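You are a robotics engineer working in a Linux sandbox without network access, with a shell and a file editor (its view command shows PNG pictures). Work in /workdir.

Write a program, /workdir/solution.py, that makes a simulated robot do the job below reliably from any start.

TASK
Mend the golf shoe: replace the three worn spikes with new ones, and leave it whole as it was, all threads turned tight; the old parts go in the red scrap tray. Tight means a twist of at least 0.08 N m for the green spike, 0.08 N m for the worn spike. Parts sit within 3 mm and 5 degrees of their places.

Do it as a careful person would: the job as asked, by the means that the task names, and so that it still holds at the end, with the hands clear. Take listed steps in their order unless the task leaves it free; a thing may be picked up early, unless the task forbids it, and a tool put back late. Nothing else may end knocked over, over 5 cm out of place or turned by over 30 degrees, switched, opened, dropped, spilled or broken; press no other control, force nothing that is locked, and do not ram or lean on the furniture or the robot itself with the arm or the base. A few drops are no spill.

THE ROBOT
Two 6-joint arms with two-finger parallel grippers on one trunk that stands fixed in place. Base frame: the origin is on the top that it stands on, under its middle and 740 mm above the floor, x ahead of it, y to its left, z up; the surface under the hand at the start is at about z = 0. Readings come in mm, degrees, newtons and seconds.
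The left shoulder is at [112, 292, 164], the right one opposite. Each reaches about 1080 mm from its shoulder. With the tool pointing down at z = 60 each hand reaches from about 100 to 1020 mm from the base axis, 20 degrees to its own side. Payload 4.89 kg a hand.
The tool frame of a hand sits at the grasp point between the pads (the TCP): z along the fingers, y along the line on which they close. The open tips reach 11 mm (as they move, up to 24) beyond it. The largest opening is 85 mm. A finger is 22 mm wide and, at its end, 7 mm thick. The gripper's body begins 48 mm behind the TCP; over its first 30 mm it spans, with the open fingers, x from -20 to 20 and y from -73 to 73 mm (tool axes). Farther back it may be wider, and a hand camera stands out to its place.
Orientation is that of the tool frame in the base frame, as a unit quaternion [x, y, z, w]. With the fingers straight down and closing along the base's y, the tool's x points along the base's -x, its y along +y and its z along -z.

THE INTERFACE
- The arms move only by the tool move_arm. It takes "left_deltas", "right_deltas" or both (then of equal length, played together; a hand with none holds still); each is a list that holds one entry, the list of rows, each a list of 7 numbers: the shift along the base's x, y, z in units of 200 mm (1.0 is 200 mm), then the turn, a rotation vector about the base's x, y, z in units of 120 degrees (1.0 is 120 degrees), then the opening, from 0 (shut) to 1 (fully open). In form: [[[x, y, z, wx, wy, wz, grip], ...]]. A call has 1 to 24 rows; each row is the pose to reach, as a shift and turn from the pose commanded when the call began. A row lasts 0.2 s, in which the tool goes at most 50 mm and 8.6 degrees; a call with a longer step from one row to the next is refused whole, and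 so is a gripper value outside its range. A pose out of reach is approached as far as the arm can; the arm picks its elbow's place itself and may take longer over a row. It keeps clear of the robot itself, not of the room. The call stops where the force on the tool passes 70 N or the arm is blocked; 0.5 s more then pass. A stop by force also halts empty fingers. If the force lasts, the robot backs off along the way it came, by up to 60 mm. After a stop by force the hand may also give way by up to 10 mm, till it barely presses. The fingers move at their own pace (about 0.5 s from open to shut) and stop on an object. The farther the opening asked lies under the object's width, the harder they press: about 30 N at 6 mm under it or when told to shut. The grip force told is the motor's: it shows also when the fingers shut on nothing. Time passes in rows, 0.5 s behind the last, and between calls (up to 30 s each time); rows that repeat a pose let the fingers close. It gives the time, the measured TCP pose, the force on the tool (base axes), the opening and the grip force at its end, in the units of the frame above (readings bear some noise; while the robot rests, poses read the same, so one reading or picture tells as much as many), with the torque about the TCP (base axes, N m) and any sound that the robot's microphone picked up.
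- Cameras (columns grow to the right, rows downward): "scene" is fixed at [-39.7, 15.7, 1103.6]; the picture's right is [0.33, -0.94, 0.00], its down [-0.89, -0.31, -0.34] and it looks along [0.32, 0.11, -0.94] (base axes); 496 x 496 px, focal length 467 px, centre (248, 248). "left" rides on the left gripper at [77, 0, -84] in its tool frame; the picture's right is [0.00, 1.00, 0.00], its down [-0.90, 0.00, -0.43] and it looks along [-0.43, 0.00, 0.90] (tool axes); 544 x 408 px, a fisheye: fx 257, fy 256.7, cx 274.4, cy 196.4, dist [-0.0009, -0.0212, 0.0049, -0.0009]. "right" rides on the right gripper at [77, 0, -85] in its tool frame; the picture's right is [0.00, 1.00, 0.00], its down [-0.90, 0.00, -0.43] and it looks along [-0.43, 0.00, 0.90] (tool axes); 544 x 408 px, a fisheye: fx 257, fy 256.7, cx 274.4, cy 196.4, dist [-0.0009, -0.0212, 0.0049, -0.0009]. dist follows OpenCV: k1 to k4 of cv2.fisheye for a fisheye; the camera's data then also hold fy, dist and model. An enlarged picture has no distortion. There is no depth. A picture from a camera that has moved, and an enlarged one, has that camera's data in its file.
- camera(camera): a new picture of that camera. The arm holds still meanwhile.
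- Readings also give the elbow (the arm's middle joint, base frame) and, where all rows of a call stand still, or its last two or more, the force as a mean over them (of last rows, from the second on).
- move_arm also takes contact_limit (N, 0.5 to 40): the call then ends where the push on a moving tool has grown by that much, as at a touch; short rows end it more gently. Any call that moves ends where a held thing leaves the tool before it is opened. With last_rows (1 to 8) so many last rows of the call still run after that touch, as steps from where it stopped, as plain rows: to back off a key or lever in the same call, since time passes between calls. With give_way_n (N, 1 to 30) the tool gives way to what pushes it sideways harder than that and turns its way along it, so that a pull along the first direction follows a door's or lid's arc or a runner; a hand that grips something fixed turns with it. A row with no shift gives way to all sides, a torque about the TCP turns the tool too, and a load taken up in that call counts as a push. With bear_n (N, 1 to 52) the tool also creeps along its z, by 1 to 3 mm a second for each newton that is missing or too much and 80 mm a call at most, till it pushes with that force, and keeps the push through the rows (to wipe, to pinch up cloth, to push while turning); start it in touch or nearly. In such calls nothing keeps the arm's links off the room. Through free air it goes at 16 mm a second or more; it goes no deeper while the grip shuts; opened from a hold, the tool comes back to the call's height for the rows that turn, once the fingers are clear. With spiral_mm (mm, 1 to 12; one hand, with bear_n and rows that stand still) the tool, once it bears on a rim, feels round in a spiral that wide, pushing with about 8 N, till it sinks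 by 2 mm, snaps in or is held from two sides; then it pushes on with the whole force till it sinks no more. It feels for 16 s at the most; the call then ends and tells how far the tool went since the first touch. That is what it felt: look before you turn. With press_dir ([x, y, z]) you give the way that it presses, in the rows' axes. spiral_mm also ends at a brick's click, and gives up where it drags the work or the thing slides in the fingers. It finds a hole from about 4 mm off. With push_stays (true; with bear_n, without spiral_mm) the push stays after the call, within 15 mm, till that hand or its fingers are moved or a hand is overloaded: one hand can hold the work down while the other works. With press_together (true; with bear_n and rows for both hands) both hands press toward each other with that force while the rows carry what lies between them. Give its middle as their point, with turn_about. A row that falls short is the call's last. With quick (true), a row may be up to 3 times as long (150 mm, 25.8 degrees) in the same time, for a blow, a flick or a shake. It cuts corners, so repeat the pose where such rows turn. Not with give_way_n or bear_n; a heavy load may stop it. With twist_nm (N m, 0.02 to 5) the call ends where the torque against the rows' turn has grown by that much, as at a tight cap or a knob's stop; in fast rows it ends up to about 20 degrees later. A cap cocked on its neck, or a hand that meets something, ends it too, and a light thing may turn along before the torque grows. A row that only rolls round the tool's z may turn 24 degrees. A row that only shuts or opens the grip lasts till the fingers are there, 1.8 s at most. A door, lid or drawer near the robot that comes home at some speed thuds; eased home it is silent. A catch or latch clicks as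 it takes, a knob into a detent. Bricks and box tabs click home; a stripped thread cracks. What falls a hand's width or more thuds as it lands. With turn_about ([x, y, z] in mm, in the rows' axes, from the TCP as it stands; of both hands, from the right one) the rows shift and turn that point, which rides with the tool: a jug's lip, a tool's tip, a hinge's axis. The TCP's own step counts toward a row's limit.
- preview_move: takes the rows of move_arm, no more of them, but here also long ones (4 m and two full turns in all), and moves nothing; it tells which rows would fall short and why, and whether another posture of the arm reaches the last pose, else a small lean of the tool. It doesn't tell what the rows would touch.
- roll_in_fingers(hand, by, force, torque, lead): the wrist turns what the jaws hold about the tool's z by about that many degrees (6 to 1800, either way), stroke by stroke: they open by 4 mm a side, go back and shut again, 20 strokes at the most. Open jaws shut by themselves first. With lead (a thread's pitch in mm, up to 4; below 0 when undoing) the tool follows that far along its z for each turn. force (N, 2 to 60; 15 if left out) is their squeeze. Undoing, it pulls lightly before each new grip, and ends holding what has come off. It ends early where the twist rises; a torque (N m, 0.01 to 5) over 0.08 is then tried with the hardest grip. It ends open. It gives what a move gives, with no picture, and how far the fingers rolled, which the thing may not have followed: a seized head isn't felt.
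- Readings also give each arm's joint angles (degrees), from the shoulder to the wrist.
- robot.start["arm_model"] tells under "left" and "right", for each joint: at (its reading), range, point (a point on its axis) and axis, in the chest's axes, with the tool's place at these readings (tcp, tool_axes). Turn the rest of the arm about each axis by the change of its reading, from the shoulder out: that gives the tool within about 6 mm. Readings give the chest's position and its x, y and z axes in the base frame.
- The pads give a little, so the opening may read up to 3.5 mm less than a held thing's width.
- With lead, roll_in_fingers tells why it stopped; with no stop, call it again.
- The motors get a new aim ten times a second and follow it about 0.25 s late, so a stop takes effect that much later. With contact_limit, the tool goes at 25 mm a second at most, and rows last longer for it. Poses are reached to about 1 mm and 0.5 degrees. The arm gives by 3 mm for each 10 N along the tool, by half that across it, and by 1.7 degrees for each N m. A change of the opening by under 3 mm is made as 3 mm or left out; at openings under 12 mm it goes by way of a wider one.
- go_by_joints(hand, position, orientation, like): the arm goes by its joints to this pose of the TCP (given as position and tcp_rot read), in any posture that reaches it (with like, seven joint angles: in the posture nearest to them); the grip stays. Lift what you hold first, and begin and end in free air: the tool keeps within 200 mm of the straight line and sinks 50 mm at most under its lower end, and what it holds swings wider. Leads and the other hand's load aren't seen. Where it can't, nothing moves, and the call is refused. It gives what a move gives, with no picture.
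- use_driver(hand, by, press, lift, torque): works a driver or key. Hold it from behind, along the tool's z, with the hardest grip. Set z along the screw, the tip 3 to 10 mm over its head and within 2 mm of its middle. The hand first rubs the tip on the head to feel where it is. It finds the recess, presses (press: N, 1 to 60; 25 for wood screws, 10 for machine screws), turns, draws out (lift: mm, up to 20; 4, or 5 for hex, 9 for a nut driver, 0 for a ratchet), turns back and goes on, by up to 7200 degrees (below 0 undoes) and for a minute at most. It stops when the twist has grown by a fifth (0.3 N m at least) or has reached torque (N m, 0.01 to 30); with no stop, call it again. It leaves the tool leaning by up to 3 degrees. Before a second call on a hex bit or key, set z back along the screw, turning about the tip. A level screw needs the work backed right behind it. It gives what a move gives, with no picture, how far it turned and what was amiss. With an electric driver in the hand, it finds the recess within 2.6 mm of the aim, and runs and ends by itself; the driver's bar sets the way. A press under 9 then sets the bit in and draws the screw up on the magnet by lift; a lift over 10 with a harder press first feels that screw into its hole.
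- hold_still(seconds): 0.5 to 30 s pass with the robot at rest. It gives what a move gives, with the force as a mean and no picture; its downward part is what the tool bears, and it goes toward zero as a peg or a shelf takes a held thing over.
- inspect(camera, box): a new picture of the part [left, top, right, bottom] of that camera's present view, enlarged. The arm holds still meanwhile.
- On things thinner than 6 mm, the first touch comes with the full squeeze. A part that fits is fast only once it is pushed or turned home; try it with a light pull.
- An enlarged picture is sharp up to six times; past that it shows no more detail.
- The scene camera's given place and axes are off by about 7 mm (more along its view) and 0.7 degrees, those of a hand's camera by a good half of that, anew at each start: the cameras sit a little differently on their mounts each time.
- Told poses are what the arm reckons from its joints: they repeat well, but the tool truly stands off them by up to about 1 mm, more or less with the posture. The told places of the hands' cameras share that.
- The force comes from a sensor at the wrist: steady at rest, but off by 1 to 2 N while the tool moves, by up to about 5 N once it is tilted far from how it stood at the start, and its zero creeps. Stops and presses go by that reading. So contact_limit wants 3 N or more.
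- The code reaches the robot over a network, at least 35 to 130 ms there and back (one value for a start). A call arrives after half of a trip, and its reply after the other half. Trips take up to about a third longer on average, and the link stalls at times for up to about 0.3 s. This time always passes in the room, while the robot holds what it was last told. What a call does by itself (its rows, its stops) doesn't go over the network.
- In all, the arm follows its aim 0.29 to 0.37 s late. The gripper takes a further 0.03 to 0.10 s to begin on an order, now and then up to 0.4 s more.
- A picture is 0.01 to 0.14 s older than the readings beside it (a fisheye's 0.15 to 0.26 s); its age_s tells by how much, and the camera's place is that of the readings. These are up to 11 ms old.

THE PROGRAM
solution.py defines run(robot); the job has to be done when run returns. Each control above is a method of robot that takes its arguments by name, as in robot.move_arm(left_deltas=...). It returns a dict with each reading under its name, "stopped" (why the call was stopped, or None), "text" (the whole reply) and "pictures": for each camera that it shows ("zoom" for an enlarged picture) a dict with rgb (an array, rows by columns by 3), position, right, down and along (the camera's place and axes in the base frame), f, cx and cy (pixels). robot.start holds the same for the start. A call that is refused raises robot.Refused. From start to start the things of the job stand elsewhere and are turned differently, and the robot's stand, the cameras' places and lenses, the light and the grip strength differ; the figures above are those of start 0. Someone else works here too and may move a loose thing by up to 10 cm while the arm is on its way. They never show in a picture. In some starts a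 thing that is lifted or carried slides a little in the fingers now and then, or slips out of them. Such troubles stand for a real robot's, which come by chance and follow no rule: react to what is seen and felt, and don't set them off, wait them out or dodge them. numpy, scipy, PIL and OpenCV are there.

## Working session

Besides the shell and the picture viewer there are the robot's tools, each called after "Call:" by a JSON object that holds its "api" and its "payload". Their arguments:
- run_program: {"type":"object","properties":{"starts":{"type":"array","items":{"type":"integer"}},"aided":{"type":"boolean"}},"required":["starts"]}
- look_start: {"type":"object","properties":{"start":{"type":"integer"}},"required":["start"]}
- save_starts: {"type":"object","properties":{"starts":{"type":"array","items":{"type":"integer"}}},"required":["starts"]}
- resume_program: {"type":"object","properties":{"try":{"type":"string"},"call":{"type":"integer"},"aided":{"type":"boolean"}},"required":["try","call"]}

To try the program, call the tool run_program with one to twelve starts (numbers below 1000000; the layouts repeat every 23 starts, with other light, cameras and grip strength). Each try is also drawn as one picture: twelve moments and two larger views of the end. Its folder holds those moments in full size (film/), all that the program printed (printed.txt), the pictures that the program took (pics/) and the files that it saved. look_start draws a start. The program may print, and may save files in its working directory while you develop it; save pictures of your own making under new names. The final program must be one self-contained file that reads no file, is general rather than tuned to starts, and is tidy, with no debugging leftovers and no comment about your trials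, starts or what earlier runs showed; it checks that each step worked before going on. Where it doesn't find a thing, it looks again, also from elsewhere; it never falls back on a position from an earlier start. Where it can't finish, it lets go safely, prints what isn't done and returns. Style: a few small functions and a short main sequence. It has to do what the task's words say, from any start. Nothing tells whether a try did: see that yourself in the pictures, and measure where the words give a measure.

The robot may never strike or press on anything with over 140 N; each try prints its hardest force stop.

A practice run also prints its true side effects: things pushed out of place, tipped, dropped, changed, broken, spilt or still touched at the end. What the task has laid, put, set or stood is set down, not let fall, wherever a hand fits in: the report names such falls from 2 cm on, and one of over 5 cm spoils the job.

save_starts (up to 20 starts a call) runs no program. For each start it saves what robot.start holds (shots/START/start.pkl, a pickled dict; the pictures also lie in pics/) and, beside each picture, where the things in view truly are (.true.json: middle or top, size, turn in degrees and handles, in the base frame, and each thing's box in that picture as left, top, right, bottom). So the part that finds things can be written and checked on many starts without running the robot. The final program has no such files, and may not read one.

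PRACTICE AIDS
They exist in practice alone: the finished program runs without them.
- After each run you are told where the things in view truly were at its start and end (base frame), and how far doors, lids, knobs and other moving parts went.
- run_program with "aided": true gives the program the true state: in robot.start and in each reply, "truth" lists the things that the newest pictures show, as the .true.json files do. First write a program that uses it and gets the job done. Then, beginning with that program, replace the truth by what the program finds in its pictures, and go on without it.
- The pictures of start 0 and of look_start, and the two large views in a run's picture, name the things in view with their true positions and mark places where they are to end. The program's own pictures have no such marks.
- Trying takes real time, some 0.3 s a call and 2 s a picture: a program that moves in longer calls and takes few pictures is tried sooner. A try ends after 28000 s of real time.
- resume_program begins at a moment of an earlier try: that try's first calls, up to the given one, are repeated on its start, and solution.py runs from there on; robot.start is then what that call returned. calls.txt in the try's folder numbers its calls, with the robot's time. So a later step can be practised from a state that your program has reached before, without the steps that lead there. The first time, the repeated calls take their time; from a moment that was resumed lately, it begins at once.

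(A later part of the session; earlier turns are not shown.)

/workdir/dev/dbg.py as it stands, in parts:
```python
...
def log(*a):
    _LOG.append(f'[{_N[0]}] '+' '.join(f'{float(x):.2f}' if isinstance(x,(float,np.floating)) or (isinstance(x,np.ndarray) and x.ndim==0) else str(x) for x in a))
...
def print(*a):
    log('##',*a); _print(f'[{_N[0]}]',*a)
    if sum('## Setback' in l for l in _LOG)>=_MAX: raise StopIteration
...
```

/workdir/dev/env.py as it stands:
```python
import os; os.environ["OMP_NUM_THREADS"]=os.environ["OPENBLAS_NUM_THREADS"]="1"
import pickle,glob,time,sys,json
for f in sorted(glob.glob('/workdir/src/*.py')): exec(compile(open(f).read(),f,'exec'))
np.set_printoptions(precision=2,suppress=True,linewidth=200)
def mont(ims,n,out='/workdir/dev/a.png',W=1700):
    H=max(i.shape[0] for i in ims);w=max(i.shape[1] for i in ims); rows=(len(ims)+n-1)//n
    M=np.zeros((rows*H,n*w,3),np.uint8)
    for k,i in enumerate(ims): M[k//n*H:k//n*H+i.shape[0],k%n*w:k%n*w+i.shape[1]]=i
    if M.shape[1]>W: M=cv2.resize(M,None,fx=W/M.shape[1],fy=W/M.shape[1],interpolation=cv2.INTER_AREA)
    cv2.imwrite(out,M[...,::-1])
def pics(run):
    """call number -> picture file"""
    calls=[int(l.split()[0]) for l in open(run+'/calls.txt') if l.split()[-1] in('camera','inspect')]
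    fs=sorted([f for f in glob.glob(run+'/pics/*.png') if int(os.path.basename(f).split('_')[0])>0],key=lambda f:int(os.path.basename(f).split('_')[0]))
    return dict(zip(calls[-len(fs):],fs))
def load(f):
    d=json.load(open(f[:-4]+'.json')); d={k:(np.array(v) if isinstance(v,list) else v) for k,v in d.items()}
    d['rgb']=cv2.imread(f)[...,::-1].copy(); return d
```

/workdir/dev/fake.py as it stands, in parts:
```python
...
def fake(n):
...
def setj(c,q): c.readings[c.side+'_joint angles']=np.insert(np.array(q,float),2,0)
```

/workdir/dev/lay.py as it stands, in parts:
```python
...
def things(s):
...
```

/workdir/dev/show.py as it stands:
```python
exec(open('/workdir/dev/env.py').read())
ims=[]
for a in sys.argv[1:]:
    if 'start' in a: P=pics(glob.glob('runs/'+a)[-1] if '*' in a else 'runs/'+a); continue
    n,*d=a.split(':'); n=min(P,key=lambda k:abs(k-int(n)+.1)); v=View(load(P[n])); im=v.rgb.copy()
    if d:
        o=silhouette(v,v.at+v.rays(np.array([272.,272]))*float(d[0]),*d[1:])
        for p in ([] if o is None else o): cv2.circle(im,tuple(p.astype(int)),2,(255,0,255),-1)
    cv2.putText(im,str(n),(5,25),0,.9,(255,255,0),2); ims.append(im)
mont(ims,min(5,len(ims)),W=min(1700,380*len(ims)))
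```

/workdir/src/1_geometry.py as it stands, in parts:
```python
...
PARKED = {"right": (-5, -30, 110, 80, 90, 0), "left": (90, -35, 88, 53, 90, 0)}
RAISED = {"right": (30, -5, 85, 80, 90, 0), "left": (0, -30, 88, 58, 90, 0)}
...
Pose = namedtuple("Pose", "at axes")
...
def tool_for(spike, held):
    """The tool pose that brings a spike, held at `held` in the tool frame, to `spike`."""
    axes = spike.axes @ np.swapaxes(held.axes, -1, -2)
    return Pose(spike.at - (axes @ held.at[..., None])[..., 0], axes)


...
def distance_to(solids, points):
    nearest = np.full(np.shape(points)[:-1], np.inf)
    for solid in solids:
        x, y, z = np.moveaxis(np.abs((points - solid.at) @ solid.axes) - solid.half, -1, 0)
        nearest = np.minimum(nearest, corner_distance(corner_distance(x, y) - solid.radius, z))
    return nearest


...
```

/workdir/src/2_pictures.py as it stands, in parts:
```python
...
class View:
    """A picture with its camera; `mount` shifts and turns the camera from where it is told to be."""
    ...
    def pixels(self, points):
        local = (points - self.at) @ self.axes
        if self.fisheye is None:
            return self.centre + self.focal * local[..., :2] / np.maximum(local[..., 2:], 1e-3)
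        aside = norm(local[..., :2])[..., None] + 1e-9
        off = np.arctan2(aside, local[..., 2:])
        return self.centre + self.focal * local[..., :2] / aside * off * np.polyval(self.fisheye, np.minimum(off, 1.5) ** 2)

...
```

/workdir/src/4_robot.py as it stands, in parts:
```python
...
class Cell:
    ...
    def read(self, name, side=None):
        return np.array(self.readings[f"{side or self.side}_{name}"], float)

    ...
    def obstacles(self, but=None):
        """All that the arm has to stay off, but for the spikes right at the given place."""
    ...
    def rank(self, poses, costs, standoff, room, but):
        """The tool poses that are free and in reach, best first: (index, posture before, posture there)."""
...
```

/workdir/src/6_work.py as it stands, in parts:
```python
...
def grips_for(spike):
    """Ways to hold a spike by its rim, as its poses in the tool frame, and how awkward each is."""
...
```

```bash
cd /workdir && cut -c1-170 runs/020_start12/log.txt | grep -v -e "circle" -e "sole touch" -e "tighten" -e "tray " -e "unscrew" | sed 's/ W .*//' | sed -n '9,70p'; echo; for s in 13 14; do grep -B4 -A1 Setback runs/020_start$s/log.txt | cut -c1-150; echo; done; cut -c1-250 runs/020_start10/log.txt | grep -e survey -e Setb;  tail -14 runs/020_start10/log.txt | cut -c1-150
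```

```text
[132] put down [ 309.6 -260.     4. ] lean 0.00 tilt 0.00 drop 0.00
[135] touch [ 0.1 -0.1  1.2] [-0.1  0.   0.9]
[152] survey 4 ggeegge [] G [192. 270.   9.] [288. 220.   9.] [120. 146.   9.]
[160] measured [118.6 147.7   6.8] tilt 0.24 miss 0.14
[164] grasp pitch 0.00 offset -4.00 tilt 0.24
[165] recheck 0.31
[170] gap 23.70 [ 0.9 -0.1  0.1]
[173] held [-3.2 -0.  22. ] [ -0.9   0.1 -57. ] miss 0.16
[180] held [-3.1  0.3 22.2] [  0.4   0.1 -57. ] miss 0.10
[184] insert [ 0.3  0.4 -0.4] [ 0.6 -0.4  0.5]
[187] sunk -3.00 tips 1.80 pull True 0.00 [1.1 3.  0.2]
[215] survey 4 gggegge [] G [192. 270.   9.] [288. 220.   9.]
[222] measured [286.6 221.8   7.5] tilt 0.29 miss 0.17
[226] grasp pitch 20.00 offset 4.00 tilt 19.71
[227] recheck
[227] ## Setback: the green spike has moved
[258] survey 8 gggegge [] G [194. 270.   9.] [212. 178.   9.]
[267] measured [209.2 176.4   7.6] tilt 25.90 miss 0.18
[267] ## Setback: there is no free way to the place
[288] survey 5 gggegge [] G [194. 270.   9.] [208. 178.   9.]
[294] measured [193.  271.    7.1] tilt 0.27 miss 0.12
[296] grasp pitch 0.00 offset 0.00 tilt 0.27
[297] recheck 0.09
[302] gap 23.70 [0.6 0.5 1.1]
[305] held [ 0.6  0.4 21.8] [  1.4   0.  -57. ] miss 0.05
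[308] STOP stopped in row 6 (right hand): the held thing left the tool; the commanded pose is now the measured one
[308] ## Setback: the spike slipped out of the fingers
[326] survey 5 gggegge [] G [228. 238.   9.] [206. 180.   9.]
[332] measured [228.8 239.9   6.1] tilt 178.82 miss 0.14
[335] grasp pitch 140.00 offset -7.00 tilt 41.18
[336] recheck 0.41
[339] gap 23.70 [ 0.7 -0.5  1.8]
[342] held [-7.   0.5 20. ] [-40.5  -0.   40.1] miss 0.09
[347] put down [480.  40.   0.] lean -40.00 tilt 94.77 drop 3.46
[349] touch [ 0.7 -0.3 -0.7] [ 1.  -0.2 -0.6]
[371] survey 5 gggegge [] G [482.  36.   9.] [208. 178.   9.]
[378] measured [209.2 176.3   7.6] tilt 26.29 miss 0.14
[378] ## Setback: there is no free way to the place
[405] survey 7 gggegge [] G [480.  34.   9.]
[412] measured [480.3  35.5  11.6] tilt 91.97 miss 0.25
[415] measured [480.3  35.6  11.4] tilt 92.16 miss 0.24
[417] grasp pitch 80.00 offset 0.00 tilt 12.61
[418] recheck 0.46
[423] gap 23.20 [-0.4  0.2  0.8]
[426] held [ 2.2 -0.1 19.6] [56.2  0.  -9.6] miss 0.22
[430] put down [440. -80.   0.] lean 60.00 tilt 20.31 drop 7.08
[432] touch [ 0.1  0.2 -0.9] [2.  0.  0.3]
[459] survey 7 gggegge [] G [440. -88.   9.]
[466] measured [440.1 -86.1   7.8] tilt 27.13 miss 0.10
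[468] grasp pitch 0.00 offset -4.00 tilt 27.13
[469] recheck 0.34
[474] gap 23.70 [ 1.9 -0.2  0.9]
[477] held [-3.6 -0.3 22. ] [ -1.6  -0.1 -57. ] miss 0.09
[484] held [-3.4  0.1 22.1] [ -0.7  -0.1 -57. ] miss 0.08
[488] insert [-0.3  0.1  1.2] [-2.3 -0.1  0.7]
[491] sunk -3.80 tips 2.40 pull True 0.00 [-4.5  1.7  0.4]
[534] survey 5 gggggge [] G [208. 178.   9.]
[541] measured [209.4 176.4   7. ] tilt 26.34 miss 0.21
[541] ## Setback: there is no free way to the place
[561] survey 5 gggggge [] G [206. 178.   9.]
[568] measured [209.3 176.4   6.8] tilt 26.20 miss 0.14
[568] ## Setback: there is no free way to the place

[246] held [ 0.1  0.3 20.9] [ -9.7  -0.  -56.2] miss 0.17
[250] insert [0.4 0.5 0.9] [0.1 0.9 0.3]
[253] sunk 0.00 tips 4.50 pull False 4.70 [ 0.3  0.9 -0.5]
[258] held [-3.8  0.2 21. ] [-13.4  -0.1 -55.4] miss 0.28
[258] ## Setback: the spike has shifted in the fingers
[262] put down [480.  40.   0.] lean 0.00 tilt 0.00 drop 0.00

[158] recheck 0.19
[163] gap 23.80 [-0.2 -0.3  1.6]
[166] held [-4.8  0.3 22. ] [ -0.3  -0.1 -57. ] miss 0.10
[170] STOP stopped in row 9 (right hand): the held thing left the tool; the commanded pose is now the measured one
[170] ## Setback: the spike slipped out of the fingers
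[185] survey 4 ggeegge [] G [136. 254.   9.] [376.   4.   9.] [124. 200.   9.] W [ 262. -178.    9.] [ 262. -220.    9.] [ 262. -260.    9.]
--
[304] measured [ 479.2 -119.    11.3] tilt 92.82 miss 0.28
[308] measured [ 479.3 -119.2   11.1] tilt 88.68 miss 0.27
[310] grasp pitch 80.00 offset 0.00 tilt 10.58
[311] recheck
[311] ## Setback: the green spike has moved
[328] survey 4 gggegge [] G [440. -72.   9.] [124. 202.   9.] W [ 262. -178.    9.] [ 262. -220.    9.] [ 262. -260.    9.]
--
[459] recheck 0.38
[464] gap 23.80 [0.9 0.1 0.5]
[467] held [ 7.3  0.2 19.8] [-27.4  -0.  -50. ] miss 0.07
[473] STOP stopped in row 10 (right hand): the held thing left the tool; the commanded pose is now the measured one
[473] ## Setback: the spike slipped out of the fingers
[488] survey 4 gggggge [] G [476. -60.   9.] W [ 262. -180.    9.] [ 262. -220.    9.] [ 262. -260.    9.]

[40] survey 4 ggwwggw [] G [248. 160.   9.] [304. -12.   9.] [342. 404.   9.] W
[52] ## Setback: the spike slipped out of the fingers
[77] survey 7 ggewggw [] G [304. -14.   9.] [248. 158.   9.] [340. 404.   9.] W [298. -78.   9.]
[123] survey 7 ggeeggw [] G [304. -12.   9.] [340. 404.   9.] [248. 160.   9.] W [ 274. -170.    9.] [302. -76.   9.]
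[174] survey 8 ggeegge [] G [304. -12.   9.] [344. 404.   9.] [248. 158.   9.] W [ 274. -170.    9.] [ 244. -150.    9.] [302. -76.   9.]
[232] survey 8 ggeegge [] G [304. -12.   9.] [478.  82.   9.] [342. 404.   9.] W [ 274. -170.    9.] [300. -76.   9.] [ 244. -148.    9.]
[308] survey 7 gggegge [] G [304. -12.   9.] [340. 404.   9.] W [ 274. -170.    9.] [ 244. -148.    9.] [300. -74.   9.]
[380] survey 8 gggggge [] G [342. 404.   9.] W [ 274. -170.    9.] [ 244. -148.    9.] [300. -78.   9.]
[468] survey 7 ggggggg [] G W [ 274. -170.    9.] [300. -76.   9.] [ 244. -148.    9.]
[510] survey 4 ggggggg [] G W [ 244. -148.    9.] [ 274. -170.    9.] [ 260. -210.    9.]
[442] tighten the twist at the wrist rose to the torque asked for 0.00 [ 0.2 -0.2 25.2] [57.4 34.2] [-0.3 -0.4 -0.4]
[444] circle head 0.80 [-0.2 -0.1]
[468] survey 7 ggggggg [] G W [ 274. -170.    9.] [300. -76.   9.] [ 244. -148.    9.]
[474] measured [302.4 -76.7   6.2] tilt 174.38 miss 0.30
[477] measured [302.4 -76.9   6.3] tilt 175.94 miss 0.40
[480] grasp pitch 180.00 offset 0.00 tilt 4.06
[481] recheck 0.27
[486] gap 24.00 [0.3 0.2 0. ]
[490] put down [ 259.6 -209.1    4. ] lean 0.00 tilt 180.00 drop 0.00
[491] tray 1.00 0.57
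[493] touch [0.2 0.2 0.4] [0.  0.1 0.6]
[510] survey 4 ggggggg [] G W [ 244. -148.    9.] [ 274. -170.    9.] [ 260. -210.    9.]
[512] ## The shoe is mended.
[512] cpu 154.09
```

View /workdir/runs/020_start12/film.png

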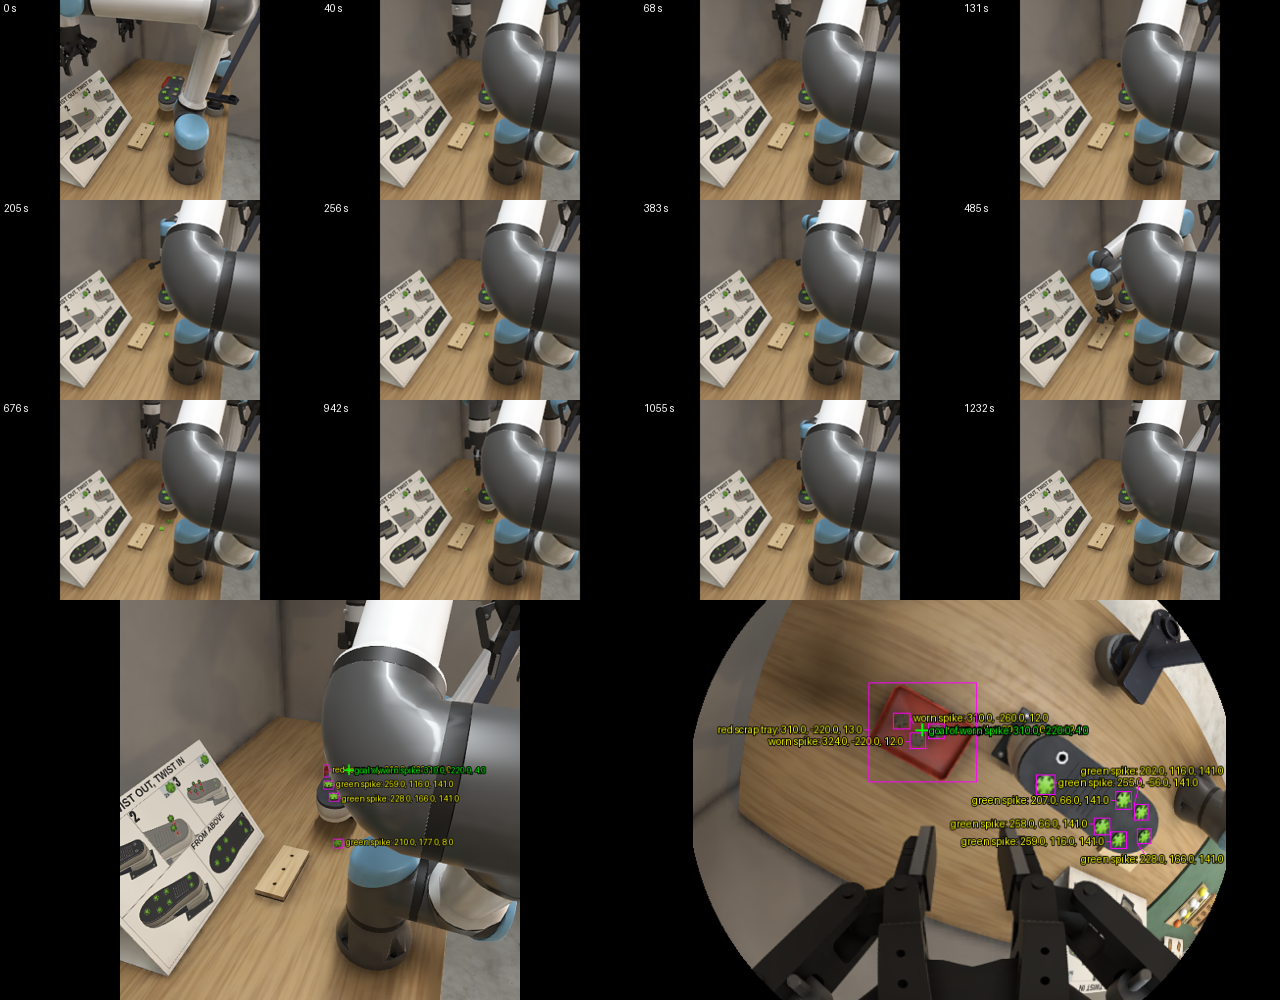

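```bash
cd /workdir && cat > dev/t10.py <<'E'
exec(open('/workdir/dev/fake.py').read())
n=int(sys.argv[1]); step=int(sys.argv[2]); x0,x1,y0,y1=map(int,sys.argv[3:7])
c=fake(n); c.loose['green']=[]; c.things['walls']=c.things['shoe']
def ok(side,p):
    c.side=side; o='left' if side=='right' else 'right'
    c.readings[o+'_joint angles']=np.insert(np.array(PARKED[o],float),2,0); setj(c,RAISED[side])
    sp=Pose(p,np.eye(3)); g,co=grips_for(sp); po=tool_for(sp,g)
    return len(c.rank(po,co,35,1,p))
print(c.things['shoe'].at)
for x in range(x1,x0-1,-step):
    s=''
    for y in range(y1,y0-1,-step):
        p=np.array([x,y,7.2])
        c.side='right'; c.readings['left_joint angles']=np.insert(np.array(PARKED['left'],float),2,0)
        if distance_to(c.obstacles()[1:],p)<11: s+='#'; continue
        s+='.' if ok('right',p) else 'L' if ok('left',p) else 'o'
    print(f'{x:4d}',s)
E
time python3 dev/t10.py 12 25 -25 600 -500 650
```

```text
[228. 166.   0.]
 600 ###################............................
 575 ###################............................
 550 ###################............................
 525 ###################............................
 500 ###################............................
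 475 ###################............................
 450 ###################............................
 425 ###################............................
 400 ###################............................
 375 L######L........................#######........
 350 LLL.............................#######........
 325 LL........#######...............#....##........
 300 LL........#######...............#.....#........
 275 LL........#######....o#########.#o.####........
 250 LL.................oo##########.#######........
 225 LL.................oo##########................
 200 LL...................o#########................
 175 LL.....................########................
 150 LLL....LL##..............oooo..................
 125 LLL..LL#####L.............oo...................
 100 LLLLLL#######L............ooo.............ooo..
  75 LLLLLL#######L...........ooo.............oooooo
  50 LLLLLL#######L...........###.............oooooo
  25 LLLLLL#######...........#####.............ooooo
   0 LLLLLLL######...........#####...............ooo
 -25 LLLLLLLL###LL...........#####.................o
real	6m29.988s
user	5m34.540s
sys	0m47.327s
```

Call:
{"api": "run_program", "payload": {"starts": [15,16,17,18,19,20,22]}}

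```text
start 15: the program ran to its end; ended at 1196 s after 516 calls; force stops 0; side effects: none; picture: runs/021_start15/film.png
truly, at the start (base frame, mm): green spike middle [255.0, -6.0, 141.0], turned -90.0 degrees; green spike middle [170.0, 477.0, 11.0], turned 174.0 degrees; green spike middle [207.0, 116.0, 141.0], turned -90.0 degrees; green spike middle [259.0, 166.0, 141.0], turned -90.0 degrees; green spike middle [297.0, 228.0, 8.0], turned 177.0 degrees; green spike middle [228.0, 216.0, 141.0], turned -90.0 degrees; worn spike middle [215.0, -6.0, 141.0], turned -90.0 degrees; worn spike middle [258.0, 116.0, 141.0], turned -90.0 degrees; worn spike middle [202.0, 166.0, 141.0], turned -90.0 degrees; red scrap tray top [310.0, -170.0, 4.0], turned -90.0 degrees; leaflet middle [463.0, 404.0, 133.0], turned -86.0 degrees
truly, at the end (base frame, mm): green spike middle [255.0, -6.0, 141.0], turned -90.0 degrees; green spike middle [170.0, 477.0, 11.0], turned 174.0 degrees; green spike middle [207.0, 116.0, 141.0], turned -90.0 degrees; green spike middle [259.0, 166.0, 141.0], turned -90.0 degrees; green spike middle [202.0, 166.0, 141.0], turned -6.0 degrees; green spike middle [228.0, 216.0, 141.0], turned -90.0 degrees; worn spike middle [310.0, -209.0, 12.0], turned -135.0 degrees; worn spike middle [310.0, -129.0, 12.0], turned -135.0 degrees; worn spike middle [311.0, -169.0, 12.0], turned -44.0 degrees; red scrap tray top [310.0, -170.0, 4.0], turned -90.0 degrees; spike holder middle [180.0, 383.0, 9.0], turned -105.0 degrees; leaflet middle [463.0, 404.0, 133.0], turned -86.0 degrees
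[162] Setback: there is no free way to the place
[201] Setback: the spike slipped out of the fingers
[241] Setback: there is no free way to the place
[406] Setback: there is no free way to the place
[442] Setback: there is no free way to the place
[477] Setback: there is no free way to the place
[516] Setback: there is no free way to the place

start 16: the program ran to its end; ended at 771 s after 370 calls; force stops 0; side effects: none; picture: runs/021_start16/film.png
truly, at the start (base frame, mm): green spike middle [255.0, -156.0, 141.0], turned -90.0 degrees; green spike middle [198.0, 254.0, 8.0], turned -61.0 degrees; green spike middle [386.0, 271.0, 8.0], turned -54.0 degrees; green spike middle [207.0, -34.0, 141.0], turned -90.0 degrees; green spike middle [259.0, 16.0, 141.0], turned -90.0 degrees; green spike middle [345.0, -81.0, 8.0], turned -139.0 degrees; green spike middle [228.0, 66.0, 141.0], turned -90.0 degrees; worn spike middle [215.0, -156.0, 141.0], turned -90.0 degrees; worn spike middle [258.0, -34.0, 141.0], turned -90.0 degrees; worn spike middle [202.0, 16.0, 141.0], turned -90.0 degrees; red scrap tray top [310.0, -320.0, 4.0], turned -90.0 degrees; leaflet middle [623.0, 298.0, 133.0], turned -89.0 degrees; red scrap tray middle [310.0, -320.0, 13.0], turned -90.0 degrees; spike holder middle [300.0, 220.0, 9.0], turned -90.0 degrees
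truly, at the end (base frame, mm): green spike middle [255.0, -156.0, 141.0], turned -90.0 degrees; green spike middle [202.0, 16.0, 141.0], turned -138.0 degrees; green spike middle [258.0, -34.0, 141.0], turned 29.0 degrees; green spike middle [207.0, -34.0, 141.0], turned -90.0 degrees; green spike middle [259.0, 16.0, 141.0], turned -90.0 degrees; green spike middle [215.0, -156.0, 141.0], turned -40.0 degrees; green spike middle [228.0, 66.0, 141.0], turned -90.0 degrees; worn spike middle [310.0, -357.0, 12.0], turned -136.0 degrees; worn spike middle [309.0, -278.0, 12.0], turned -135.0 degrees; worn spike middle [310.0, -318.0, 12.0], turned -75.0 degrees; red scrap tray top [310.0, -320.0, 4.0], turned -90.0 degrees
[370] The shoe is mended.

start 17: the program ran to its end; ended at 1109 s after 538 calls; force stops 0; side effects: none; picture: runs/021_start17/film.png
truly, at the start (base frame, mm): green spike middle [255.0, 44.0, 141.0], turned -90.0 degrees; green spike middle [393.0, 433.0, 8.0], turned -115.0 degrees; green spike middle [355.0, 198.0, 8.0], turned 90.0 degrees; green spike middle [207.0, 166.0, 141.0], turned -90.0 degrees; green spike middle [259.0, 216.0, 141.0], turned -90.0 degrees; green spike middle [323.0, 296.0, 8.0], turned 109.0 degrees; green spike middle [228.0, 266.0, 141.0], turned -90.0 degrees; worn spike middle [215.0, 44.0, 141.0], turned -90.0 degrees; worn spike middle [258.0, 166.0, 141.0], turned -90.0 degrees; worn spike middle [202.0, 216.0, 141.0], turned -90.0 degrees; red scrap tray top [310.0, -120.0, 4.0], turned -90.0 degrees; spike holder middle [254.0, 312.0, 9.0], turned -90.0 degrees; leaflet middle [600.0, 372.0, 133.0], turned -90.0 degrees
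truly, at the end (base frame, mm): green spike middle [255.0, 44.0, 141.0], turned -90.0 degrees; green spike middle [258.0, 166.0, 141.0], turned -73.0 degrees; green spike middle [202.0, 216.0, 141.0], turned -128.0 degrees; green spike middle [207.0, 166.0, 141.0], turned -90.0 degrees; green spike middle [259.0, 216.0, 141.0], turned -90.0 degrees; green spike middle [215.0, 44.0, 141.0], turned -63.0 degrees; green spike middle [228.0, 266.0, 141.0], turned -90.0 degrees; worn spike middle [310.0, -80.0, 12.0], turned -135.0 degrees; worn spike middle [311.0, -159.0, 12.0], turned -134.0 degrees; worn spike middle [311.0, -119.0, 12.0], turned -44.0 degrees; red scrap tray top [310.0, -120.0, 4.0], turned -90.0 degrees; red scrap tray middle [310.0, -120.0, 13.0], turned -90.0 degrees
[172] Setback: no new spike shows between the fingers
[538] The shoe is mended.

start 18: the program ran to its end; ended at 1104 s after 513 calls; force stops 0; side effects: none; picture: runs/021_start18/film.png
truly, at the start (base frame, mm): green spike middle [205.0, -56.0, 141.0], turned -90.0 degrees; green spike middle [80.0, 115.0, 8.0], turned -144.0 degrees; green spike middle [225.0, 424.0, 8.0], turned 121.0 degrees; green spike middle [157.0, 66.0, 141.0], turned -90.0 degrees; green spike middle [209.0, 116.0, 141.0], turned -90.0 degrees; green spike middle [331.0, 353.0, 8.0], turned 155.0 degrees; green spike middle [178.0, 166.0, 141.0], turned -90.0 degrees; worn spike middle [165.0, -56.0, 141.0], turned -90.0 degrees; worn spike middle [208.0, 66.0, 141.0], turned -90.0 degrees; worn spike middle [152.0, 116.0, 141.0], turned -90.0 degrees; red scrap tray top [260.0, -220.0, 4.0], turned -90.0 degrees; leaflet middle [533.0, 397.0, 133.0], turned -98.0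 degrees; spike holder middle [250.0, 320.0, 9.0], turned -90.0 degrees
truly, at the end (base frame, mm): green spike middle [205.0, -56.0, 141.0], turned -90.0 degrees; green spike middle [152.0, 116.0, 141.0], turned -20.0 degrees; green spike middle [463.0, 246.0, 11.0], turned -177.0 degrees; green spike middle [157.0, 66.0, 141.0], turned -90.0 degrees; green spike middle [209.0, 116.0, 141.0], turned -90.0 degrees; green spike middle [208.0, 66.0, 141.0], turned 76.0 degrees; green spike middle [178.0, 166.0, 141.0], turned -90.0 degrees; worn spike middle [260.0, -178.0, 12.0], turned -135.0 degrees; worn spike middle [259.0, -259.0, 12.0], turned -135.0 degrees; worn spike middle [259.0, -219.0, 12.0], turned -75.0 degrees; red scrap tray top [260.0, -220.0, 4.0], turned -90.0 degrees; red scrap tray middle [260.0, -220.0, 13.0], turned -90.0 degrees
[283] Setback: the spike slipped out of the fingers
[387] Setback: a spike is missing
[411] Setback: a spike is missing
[439] Setback: a spike is missing
[465] Setback: a spike is missing
[489] Setback: a spike is missing
[513] Setback: a spike is missing

start 19: the program ran to its end; ended at 809 s after 399 calls; force stops 0; side effects: none; picture: runs/021_start19/film.png
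truly, at the start (base frame, mm): green spike middle [255.0, -6.0, 141.0], turned -90.0 degrees; green spike middle [163.0, 349.0, 8.0], turned 179.0 degrees; green spike middle [388.0, 346.0, 8.0], turned -112.0 degrees; green spike middle [207.0, 116.0, 141.0], turned -90.0 degrees; green spike middle [259.0, 166.0, 141.0], turned -90.0 degrees; green spike middle [395.0, 408.0, 8.0], turned 150.0 degrees; green spike middle [228.0, 216.0, 141.0], turned -90.0 degrees; worn spike middle [215.0, -6.0, 141.0], turned -90.0 degrees; worn spike middle [258.0, 116.0, 141.0], turned -90.0 degrees; worn spike middle [202.0, 166.0, 141.0], turned -90.0 degrees; red scrap tray top [310.0, -170.0, 4.0], turned -90.0 degrees; leaflet middle [546.0, 415.0, 133.0], turned -86.0 degrees
truly, at the end (base frame, mm): green spike middle [255.0, -6.0, 141.0], turned -90.0 degrees; green spike middle [215.0, -6.0, 141.0], turned -96.0 degrees; green spike middle [258.0, 116.0, 141.0], turned 17.0 degrees; green spike middle [207.0, 116.0, 141.0], turned -90.0 degrees; green spike middle [259.0, 166.0, 141.0], turned -90.0 degrees; green spike middle [202.0, 166.0, 141.0], turned 15.0 degrees; green spike middle [228.0, 216.0, 141.0], turned -90.0 degrees; worn spike middle [310.0, -129.0, 12.0], turned -135.0 degrees; worn spike middle [310.0, -208.0, 12.0], turned -135.0 degrees; worn spike middle [324.0, -168.0, 12.0], turned -45.0 degrees; red scrap tray top [310.0, -170.0, 4.0], turned -90.0 degrees; red scrap tray middle [310.0, -170.0, 13.0], turned -90.0 degrees
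[399] The shoe is mended.

start 20: the program ran to its end; ended at 859 s after 412 calls; force stops 0; side effects: none; picture: runs/021_start20/film.png
truly, at the start (base frame, mm): green spike middle [255.0, -6.0, 141.0], turned -90.0 degrees; green spike middle [312.0, 132.0, 8.0], turned 12.0 degrees; green spike middle [152.0, 269.0, 8.0], turned -164.0 degrees; green spike middle [207.0, 116.0, 141.0], turned -90.0 degrees; green spike middle [259.0, 166.0, 141.0], turned -90.0 degrees; green spike middle [242.0, 442.0, 8.0], turned 89.0 degrees; green spike middle [228.0, 216.0, 141.0], turned -90.0 degrees; worn spike middle [215.0, -6.0, 141.0], turned -90.0 degrees; worn spike middle [258.0, 116.0, 141.0], turned -90.0 degrees; worn spike middle [202.0, 166.0, 141.0], turned -90.0 degrees; red scrap tray top [310.0, -170.0, 4.0], turned -90.0 degrees; leaflet middle [562.0, 488.0, 133.0], turned -82.0 degrees; red scrap tray middle [310.0, -170.0, 13.0], turned -90.0 degrees
truly, at the end (base frame, mm): green spike middle [255.0, -6.0, 141.0], turned -90.0 degrees; green spike middle [215.0, -6.0, 141.0], turned -26.0 degrees; green spike middle [258.0, 116.0, 141.0], turned 106.0 degrees; green spike middle [207.0, 116.0, 141.0], turned -90.0 degrees; green spike middle [259.0, 166.0, 141.0], turned -90.0 degrees; green spike middle [202.0, 166.0, 141.0], turned -178.0 degrees; green spike middle [228.0, 216.0, 141.0], turned -90.0 degrees; worn spike middle [310.0, -209.0, 12.0], turned -136.0 degrees; worn spike middle [296.0, -149.0, 12.0], turned -75.0 degrees; worn spike middle [325.0, -170.0, 12.0], turned -45.0 degrees; red scrap tray top [310.0, -170.0, 4.0], turned -90.0 degrees; red scrap tray middle [310.0, -170.0, 13.0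], turned -90.0 degrees
[412] The shoe is mended.

start 22: the program ran to its end; ended at 780 s after 370 calls; force stops 0; side effects: none; picture: runs/021_start22/film.png
truly, at the start (base frame, mm): green spike middle [255.0, -6.0, 141.0], turned -90.0 degrees; green spike middle [142.0, 300.0, 8.0], turned -72.0 degrees; green spike middle [351.0, 457.0, 8.0], turned -90.0 degrees; green spike middle [207.0, 116.0, 141.0], turned -90.0 degrees; green spike middle [259.0, 166.0, 141.0], turned -90.0 degrees; green spike middle [380.0, 341.0, 8.0], turned -85.0 degrees; green spike middle [228.0, 216.0, 141.0], turned -90.0 degrees; worn spike middle [215.0, -6.0, 141.0], turned -90.0 degrees; worn spike middle [258.0, 116.0, 141.0], turned -90.0 degrees; worn spike middle [202.0, 166.0, 141.0], turned -90.0 degrees; red scrap tray top [310.0, -170.0, 4.0], turned -90.0 degrees; leaflet middle [574.0, 358.0, 133.0], turned -104.0 degrees; red scrap tray middle [310.0, -170.0, 13.0], turned -90.0 degrees
truly, at the end (base frame, mm): green spike middle [255.0, -6.0, 141.0], turned -90.0 degrees; green spike middle [215.0, -6.0, 141.0], turned 103.0 degrees; green spike middle [202.0, 166.0, 141.0], turned 171.0 degrees; green spike middle [207.0, 116.0, 141.0], turned -90.0 degrees; green spike middle [259.0, 166.0, 141.0], turned -90.0 degrees; green spike middle [258.0, 116.0, 141.0], turned -35.0 degrees; green spike middle [228.0, 216.0, 141.0], turned -90.0 degrees; worn spike middle [309.0, -208.0, 12.0], turned -135.0 degrees; worn spike middle [310.0, -129.0, 12.0], turned -135.0 degrees; worn spike middle [323.0, -169.0, 12.0], turned -46.0 degrees; red scrap tray top [310.0, -170.0, 4.0], turned -90.0 degrees; red scrap tray middle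 [310.0, -170.0, 13.0], turned -90.0 degrees
[370] The shoe is mended.
```

```bash
cd /workdir && cat > dev/lg.sh <<'E'
cut -c1-170 runs/$1/log.txt | grep -v -e "circle" -e "sole touch" -e "tighten" -e "tray " -e "unscrew" -e "] touch" -e "] gap" -e recheck | sed 's/ W .*//' | awk -F'[][]' -v a=${2:-0} -v b=${3:-9999} '$2>=a && $2<=b'
E
sh dev/lg.sh 021_start15 140 410; echo; sh dev/lg.sh 021_start17 150 260; echo; sh dev/lg.sh 021_start18 270 390 | grep -e survey -e STOP; python3 dev/show.py 021_start15 158 162 021_start17 172
```

```text
[149] survey 4 ggeegge [] G [298. 228.   9.] [158. 162.   9.] [172. 482.   9.]
[158] measured [171.  477.3  10.3] tilt 54.55 miss 0.25
[162] measured [170.8 477.2  10.1] tilt 54.59 miss 0.23
[162] ## Setback: there is no free way to the place
[178] survey 4 ggeegge [] G [298. 228.   9.] [158. 162.   9.] [172. 480.   9.]
[186] measured [157.8 161.1   6.6] tilt 0.39 miss 0.11
[190] grasp pitch 30.00 offset 7.00 tilt 30.35
[197] held [ 6.4 -0.2 19.8] [-26.8  -0.1 -50.3] miss 0.07
[201] STOP stopped in row 6 (right hand): the held thing left the tool; the commanded pose is now the measured one
[201] ## Setback: the spike slipped out of the fingers
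[227] survey 7 ggeegge [] G [298. 228.   9.] [172. 480.   9.]
[237] measured [171.2 477.4  10.8] tilt 55.58 miss 0.26
[241] measured [170.7 477.   10. ] tilt 53.70 miss 0.30
[241] ## Setback: there is no free way to the place
[267] survey 7 ggeegge [] G [298. 228.   9.] [172. 480.   9.]
[274] measured [297.6 227.6   6.8] tilt 0.41 miss 0.10
[277] grasp pitch 40.00 offset 7.00 tilt 40.31
[284] held [ 7.1 -0.1 19.3] [-34.8  -0.1 -45.1] miss 0.13
[288] put down [480.  40.   0.] lean -35.00 tilt 2.67 drop 0.00
[316] survey 7 ggeegge [] G [480.  40.   9.] [172. 480.   9.]
[323] measured [479.6  40.6   7.3] tilt 0.36 miss 0.13
[325] grasp pitch 0.00 offset 0.00 tilt 0.36
[334] held [ 0.  -0.6 22. ] [ -1.3  -0.  -57. ] miss 0.23
[340] held [-0.5 -0.  22.2] [  0.9  -0.  -57. ] miss 0.14
[344] insert [0.2 0.2 0.6] [-0.3  0.   0.8]
[347] sunk -4.50 tips 1.30 pull True 0.10 [-2.9  0.   1.4]
[397] survey 7 gggegge [] G [172. 480.   9.]
[406] measured [170.8 477.3  10.2] tilt 55.27 miss 0.17
[406] ## Setback: there is no free way to the place

[152] survey 4 ggeegge [] G [356. 198.   9.] [324. 296.   9.] [394. 432.   9.]
[159] measured [323.1 295.6   6.3] tilt 177.95 miss 0.21
[163] grasp pitch 120.00 offset -7.00 tilt 58.00
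[172] ## Setback: no new spike shows between the fingers
[177] put down [480.   0.   0.] lean 0.00 tilt 0.00 drop 0.00
[195] survey 4 ggeegge [] G [356. 198.   9.] [392. 432.   9.] [492. -16.   9.]
[202] measured [355.3 197.5   6.4] tilt 0.54 miss 0.17
[206] grasp pitch 0.00 offset 0.00 tilt 0.54
[215] held [-0.2 -0.3 22. ] [  0.2   0.  -57. ] miss 0.17
[221] held [-0.4  0.2 22.1] [  2.2  -0.  -57. ] miss 0.13
[225] insert [-0.3 -0.  -2.4] [ 1.1 -0.7 -0.2]
[228] sunk -1.60 tips 1.10 pull True 0.10 [-2.7 -4.   1.4]

[283] STOP stopped in row 9 (right hand): the held thing left the tool; the commanded pose is now the measured one
[307] survey 7 gggegge [] G [330. 352.   9.]
[387] survey 7 gggggge [] G
```

View /workdir/dev/a.png

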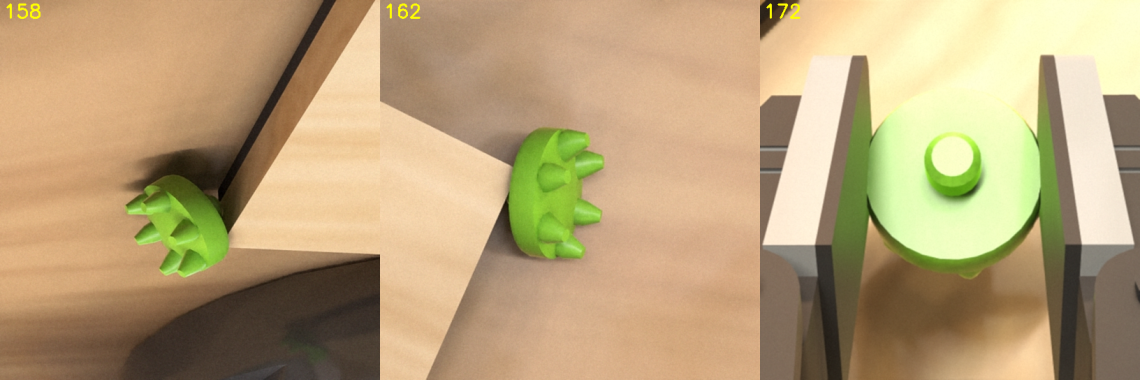

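View /workdir/runs/021_start18/film.png

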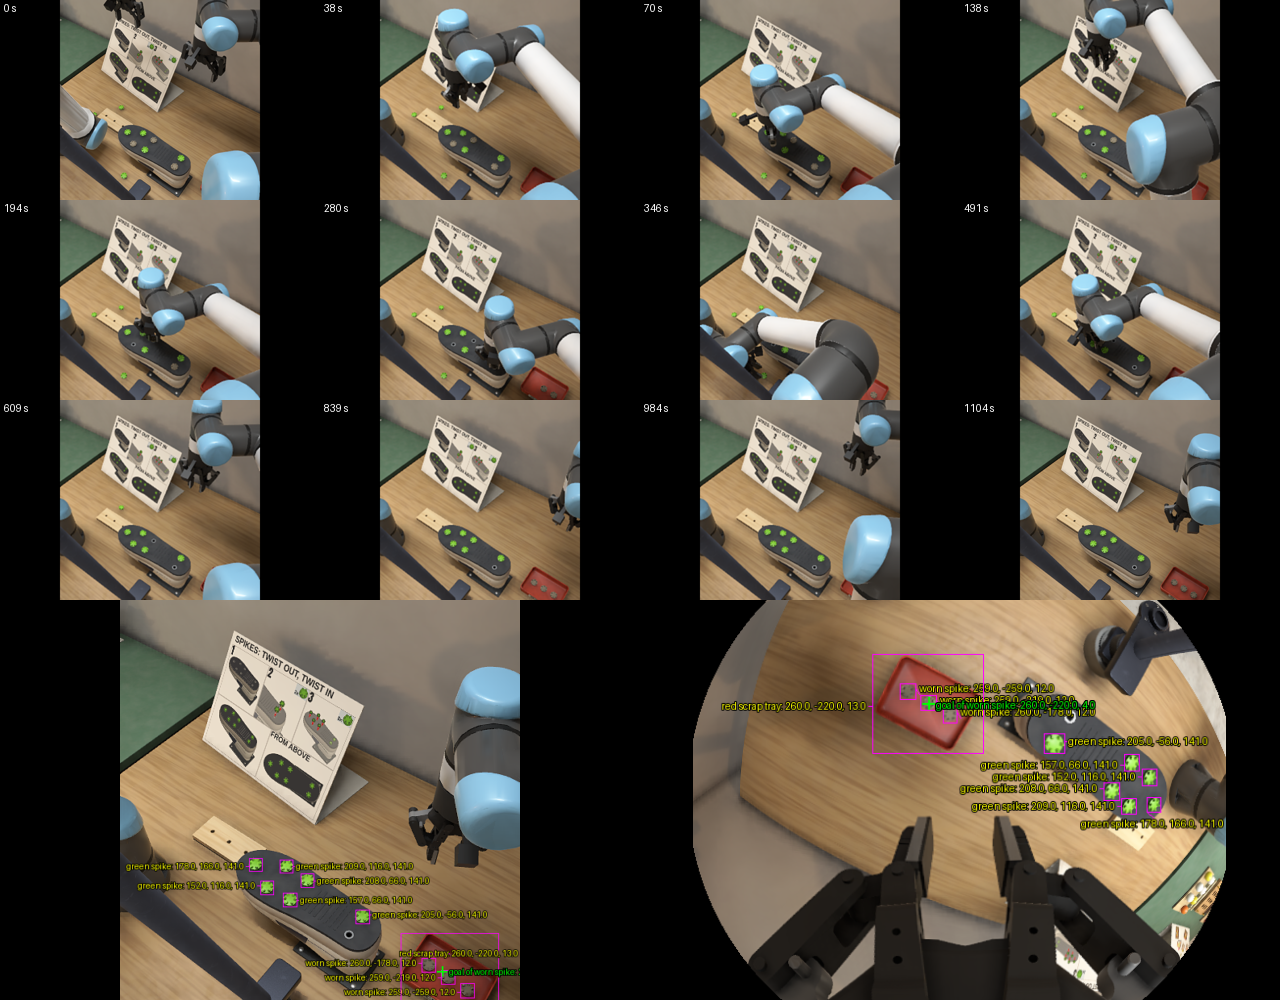

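```bash
cd /workdir && cat > dev/sv.py <<'E'
exec(open('/workdir/dev/env.py').read())
P=pics('runs/'+sys.argv[1]); a,b=map(int,sys.argv[2:4]); ims=[]
for n in P:
    if a<=n<=b:
        v=View(load(P[n])); im=v.rgb.copy()
        if len(sys.argv)>4: cv2.circle(im,tuple(v.pixels(np.array(eval(sys.argv[4]),float)).astype(int)),14,(255,0,255),1)
        cv2.putText(im,str(n),(5,25),0,.9,(255,255,0),2); ims.append(im)
mont(ims,4,W=2000)
E
python3 dev/sv.py 021_start15 203 227; cp dev/a.png dev/b.png; python3 dev/sv.py 021_start18 365 387 463,246,11
```

```text
(no output)
```

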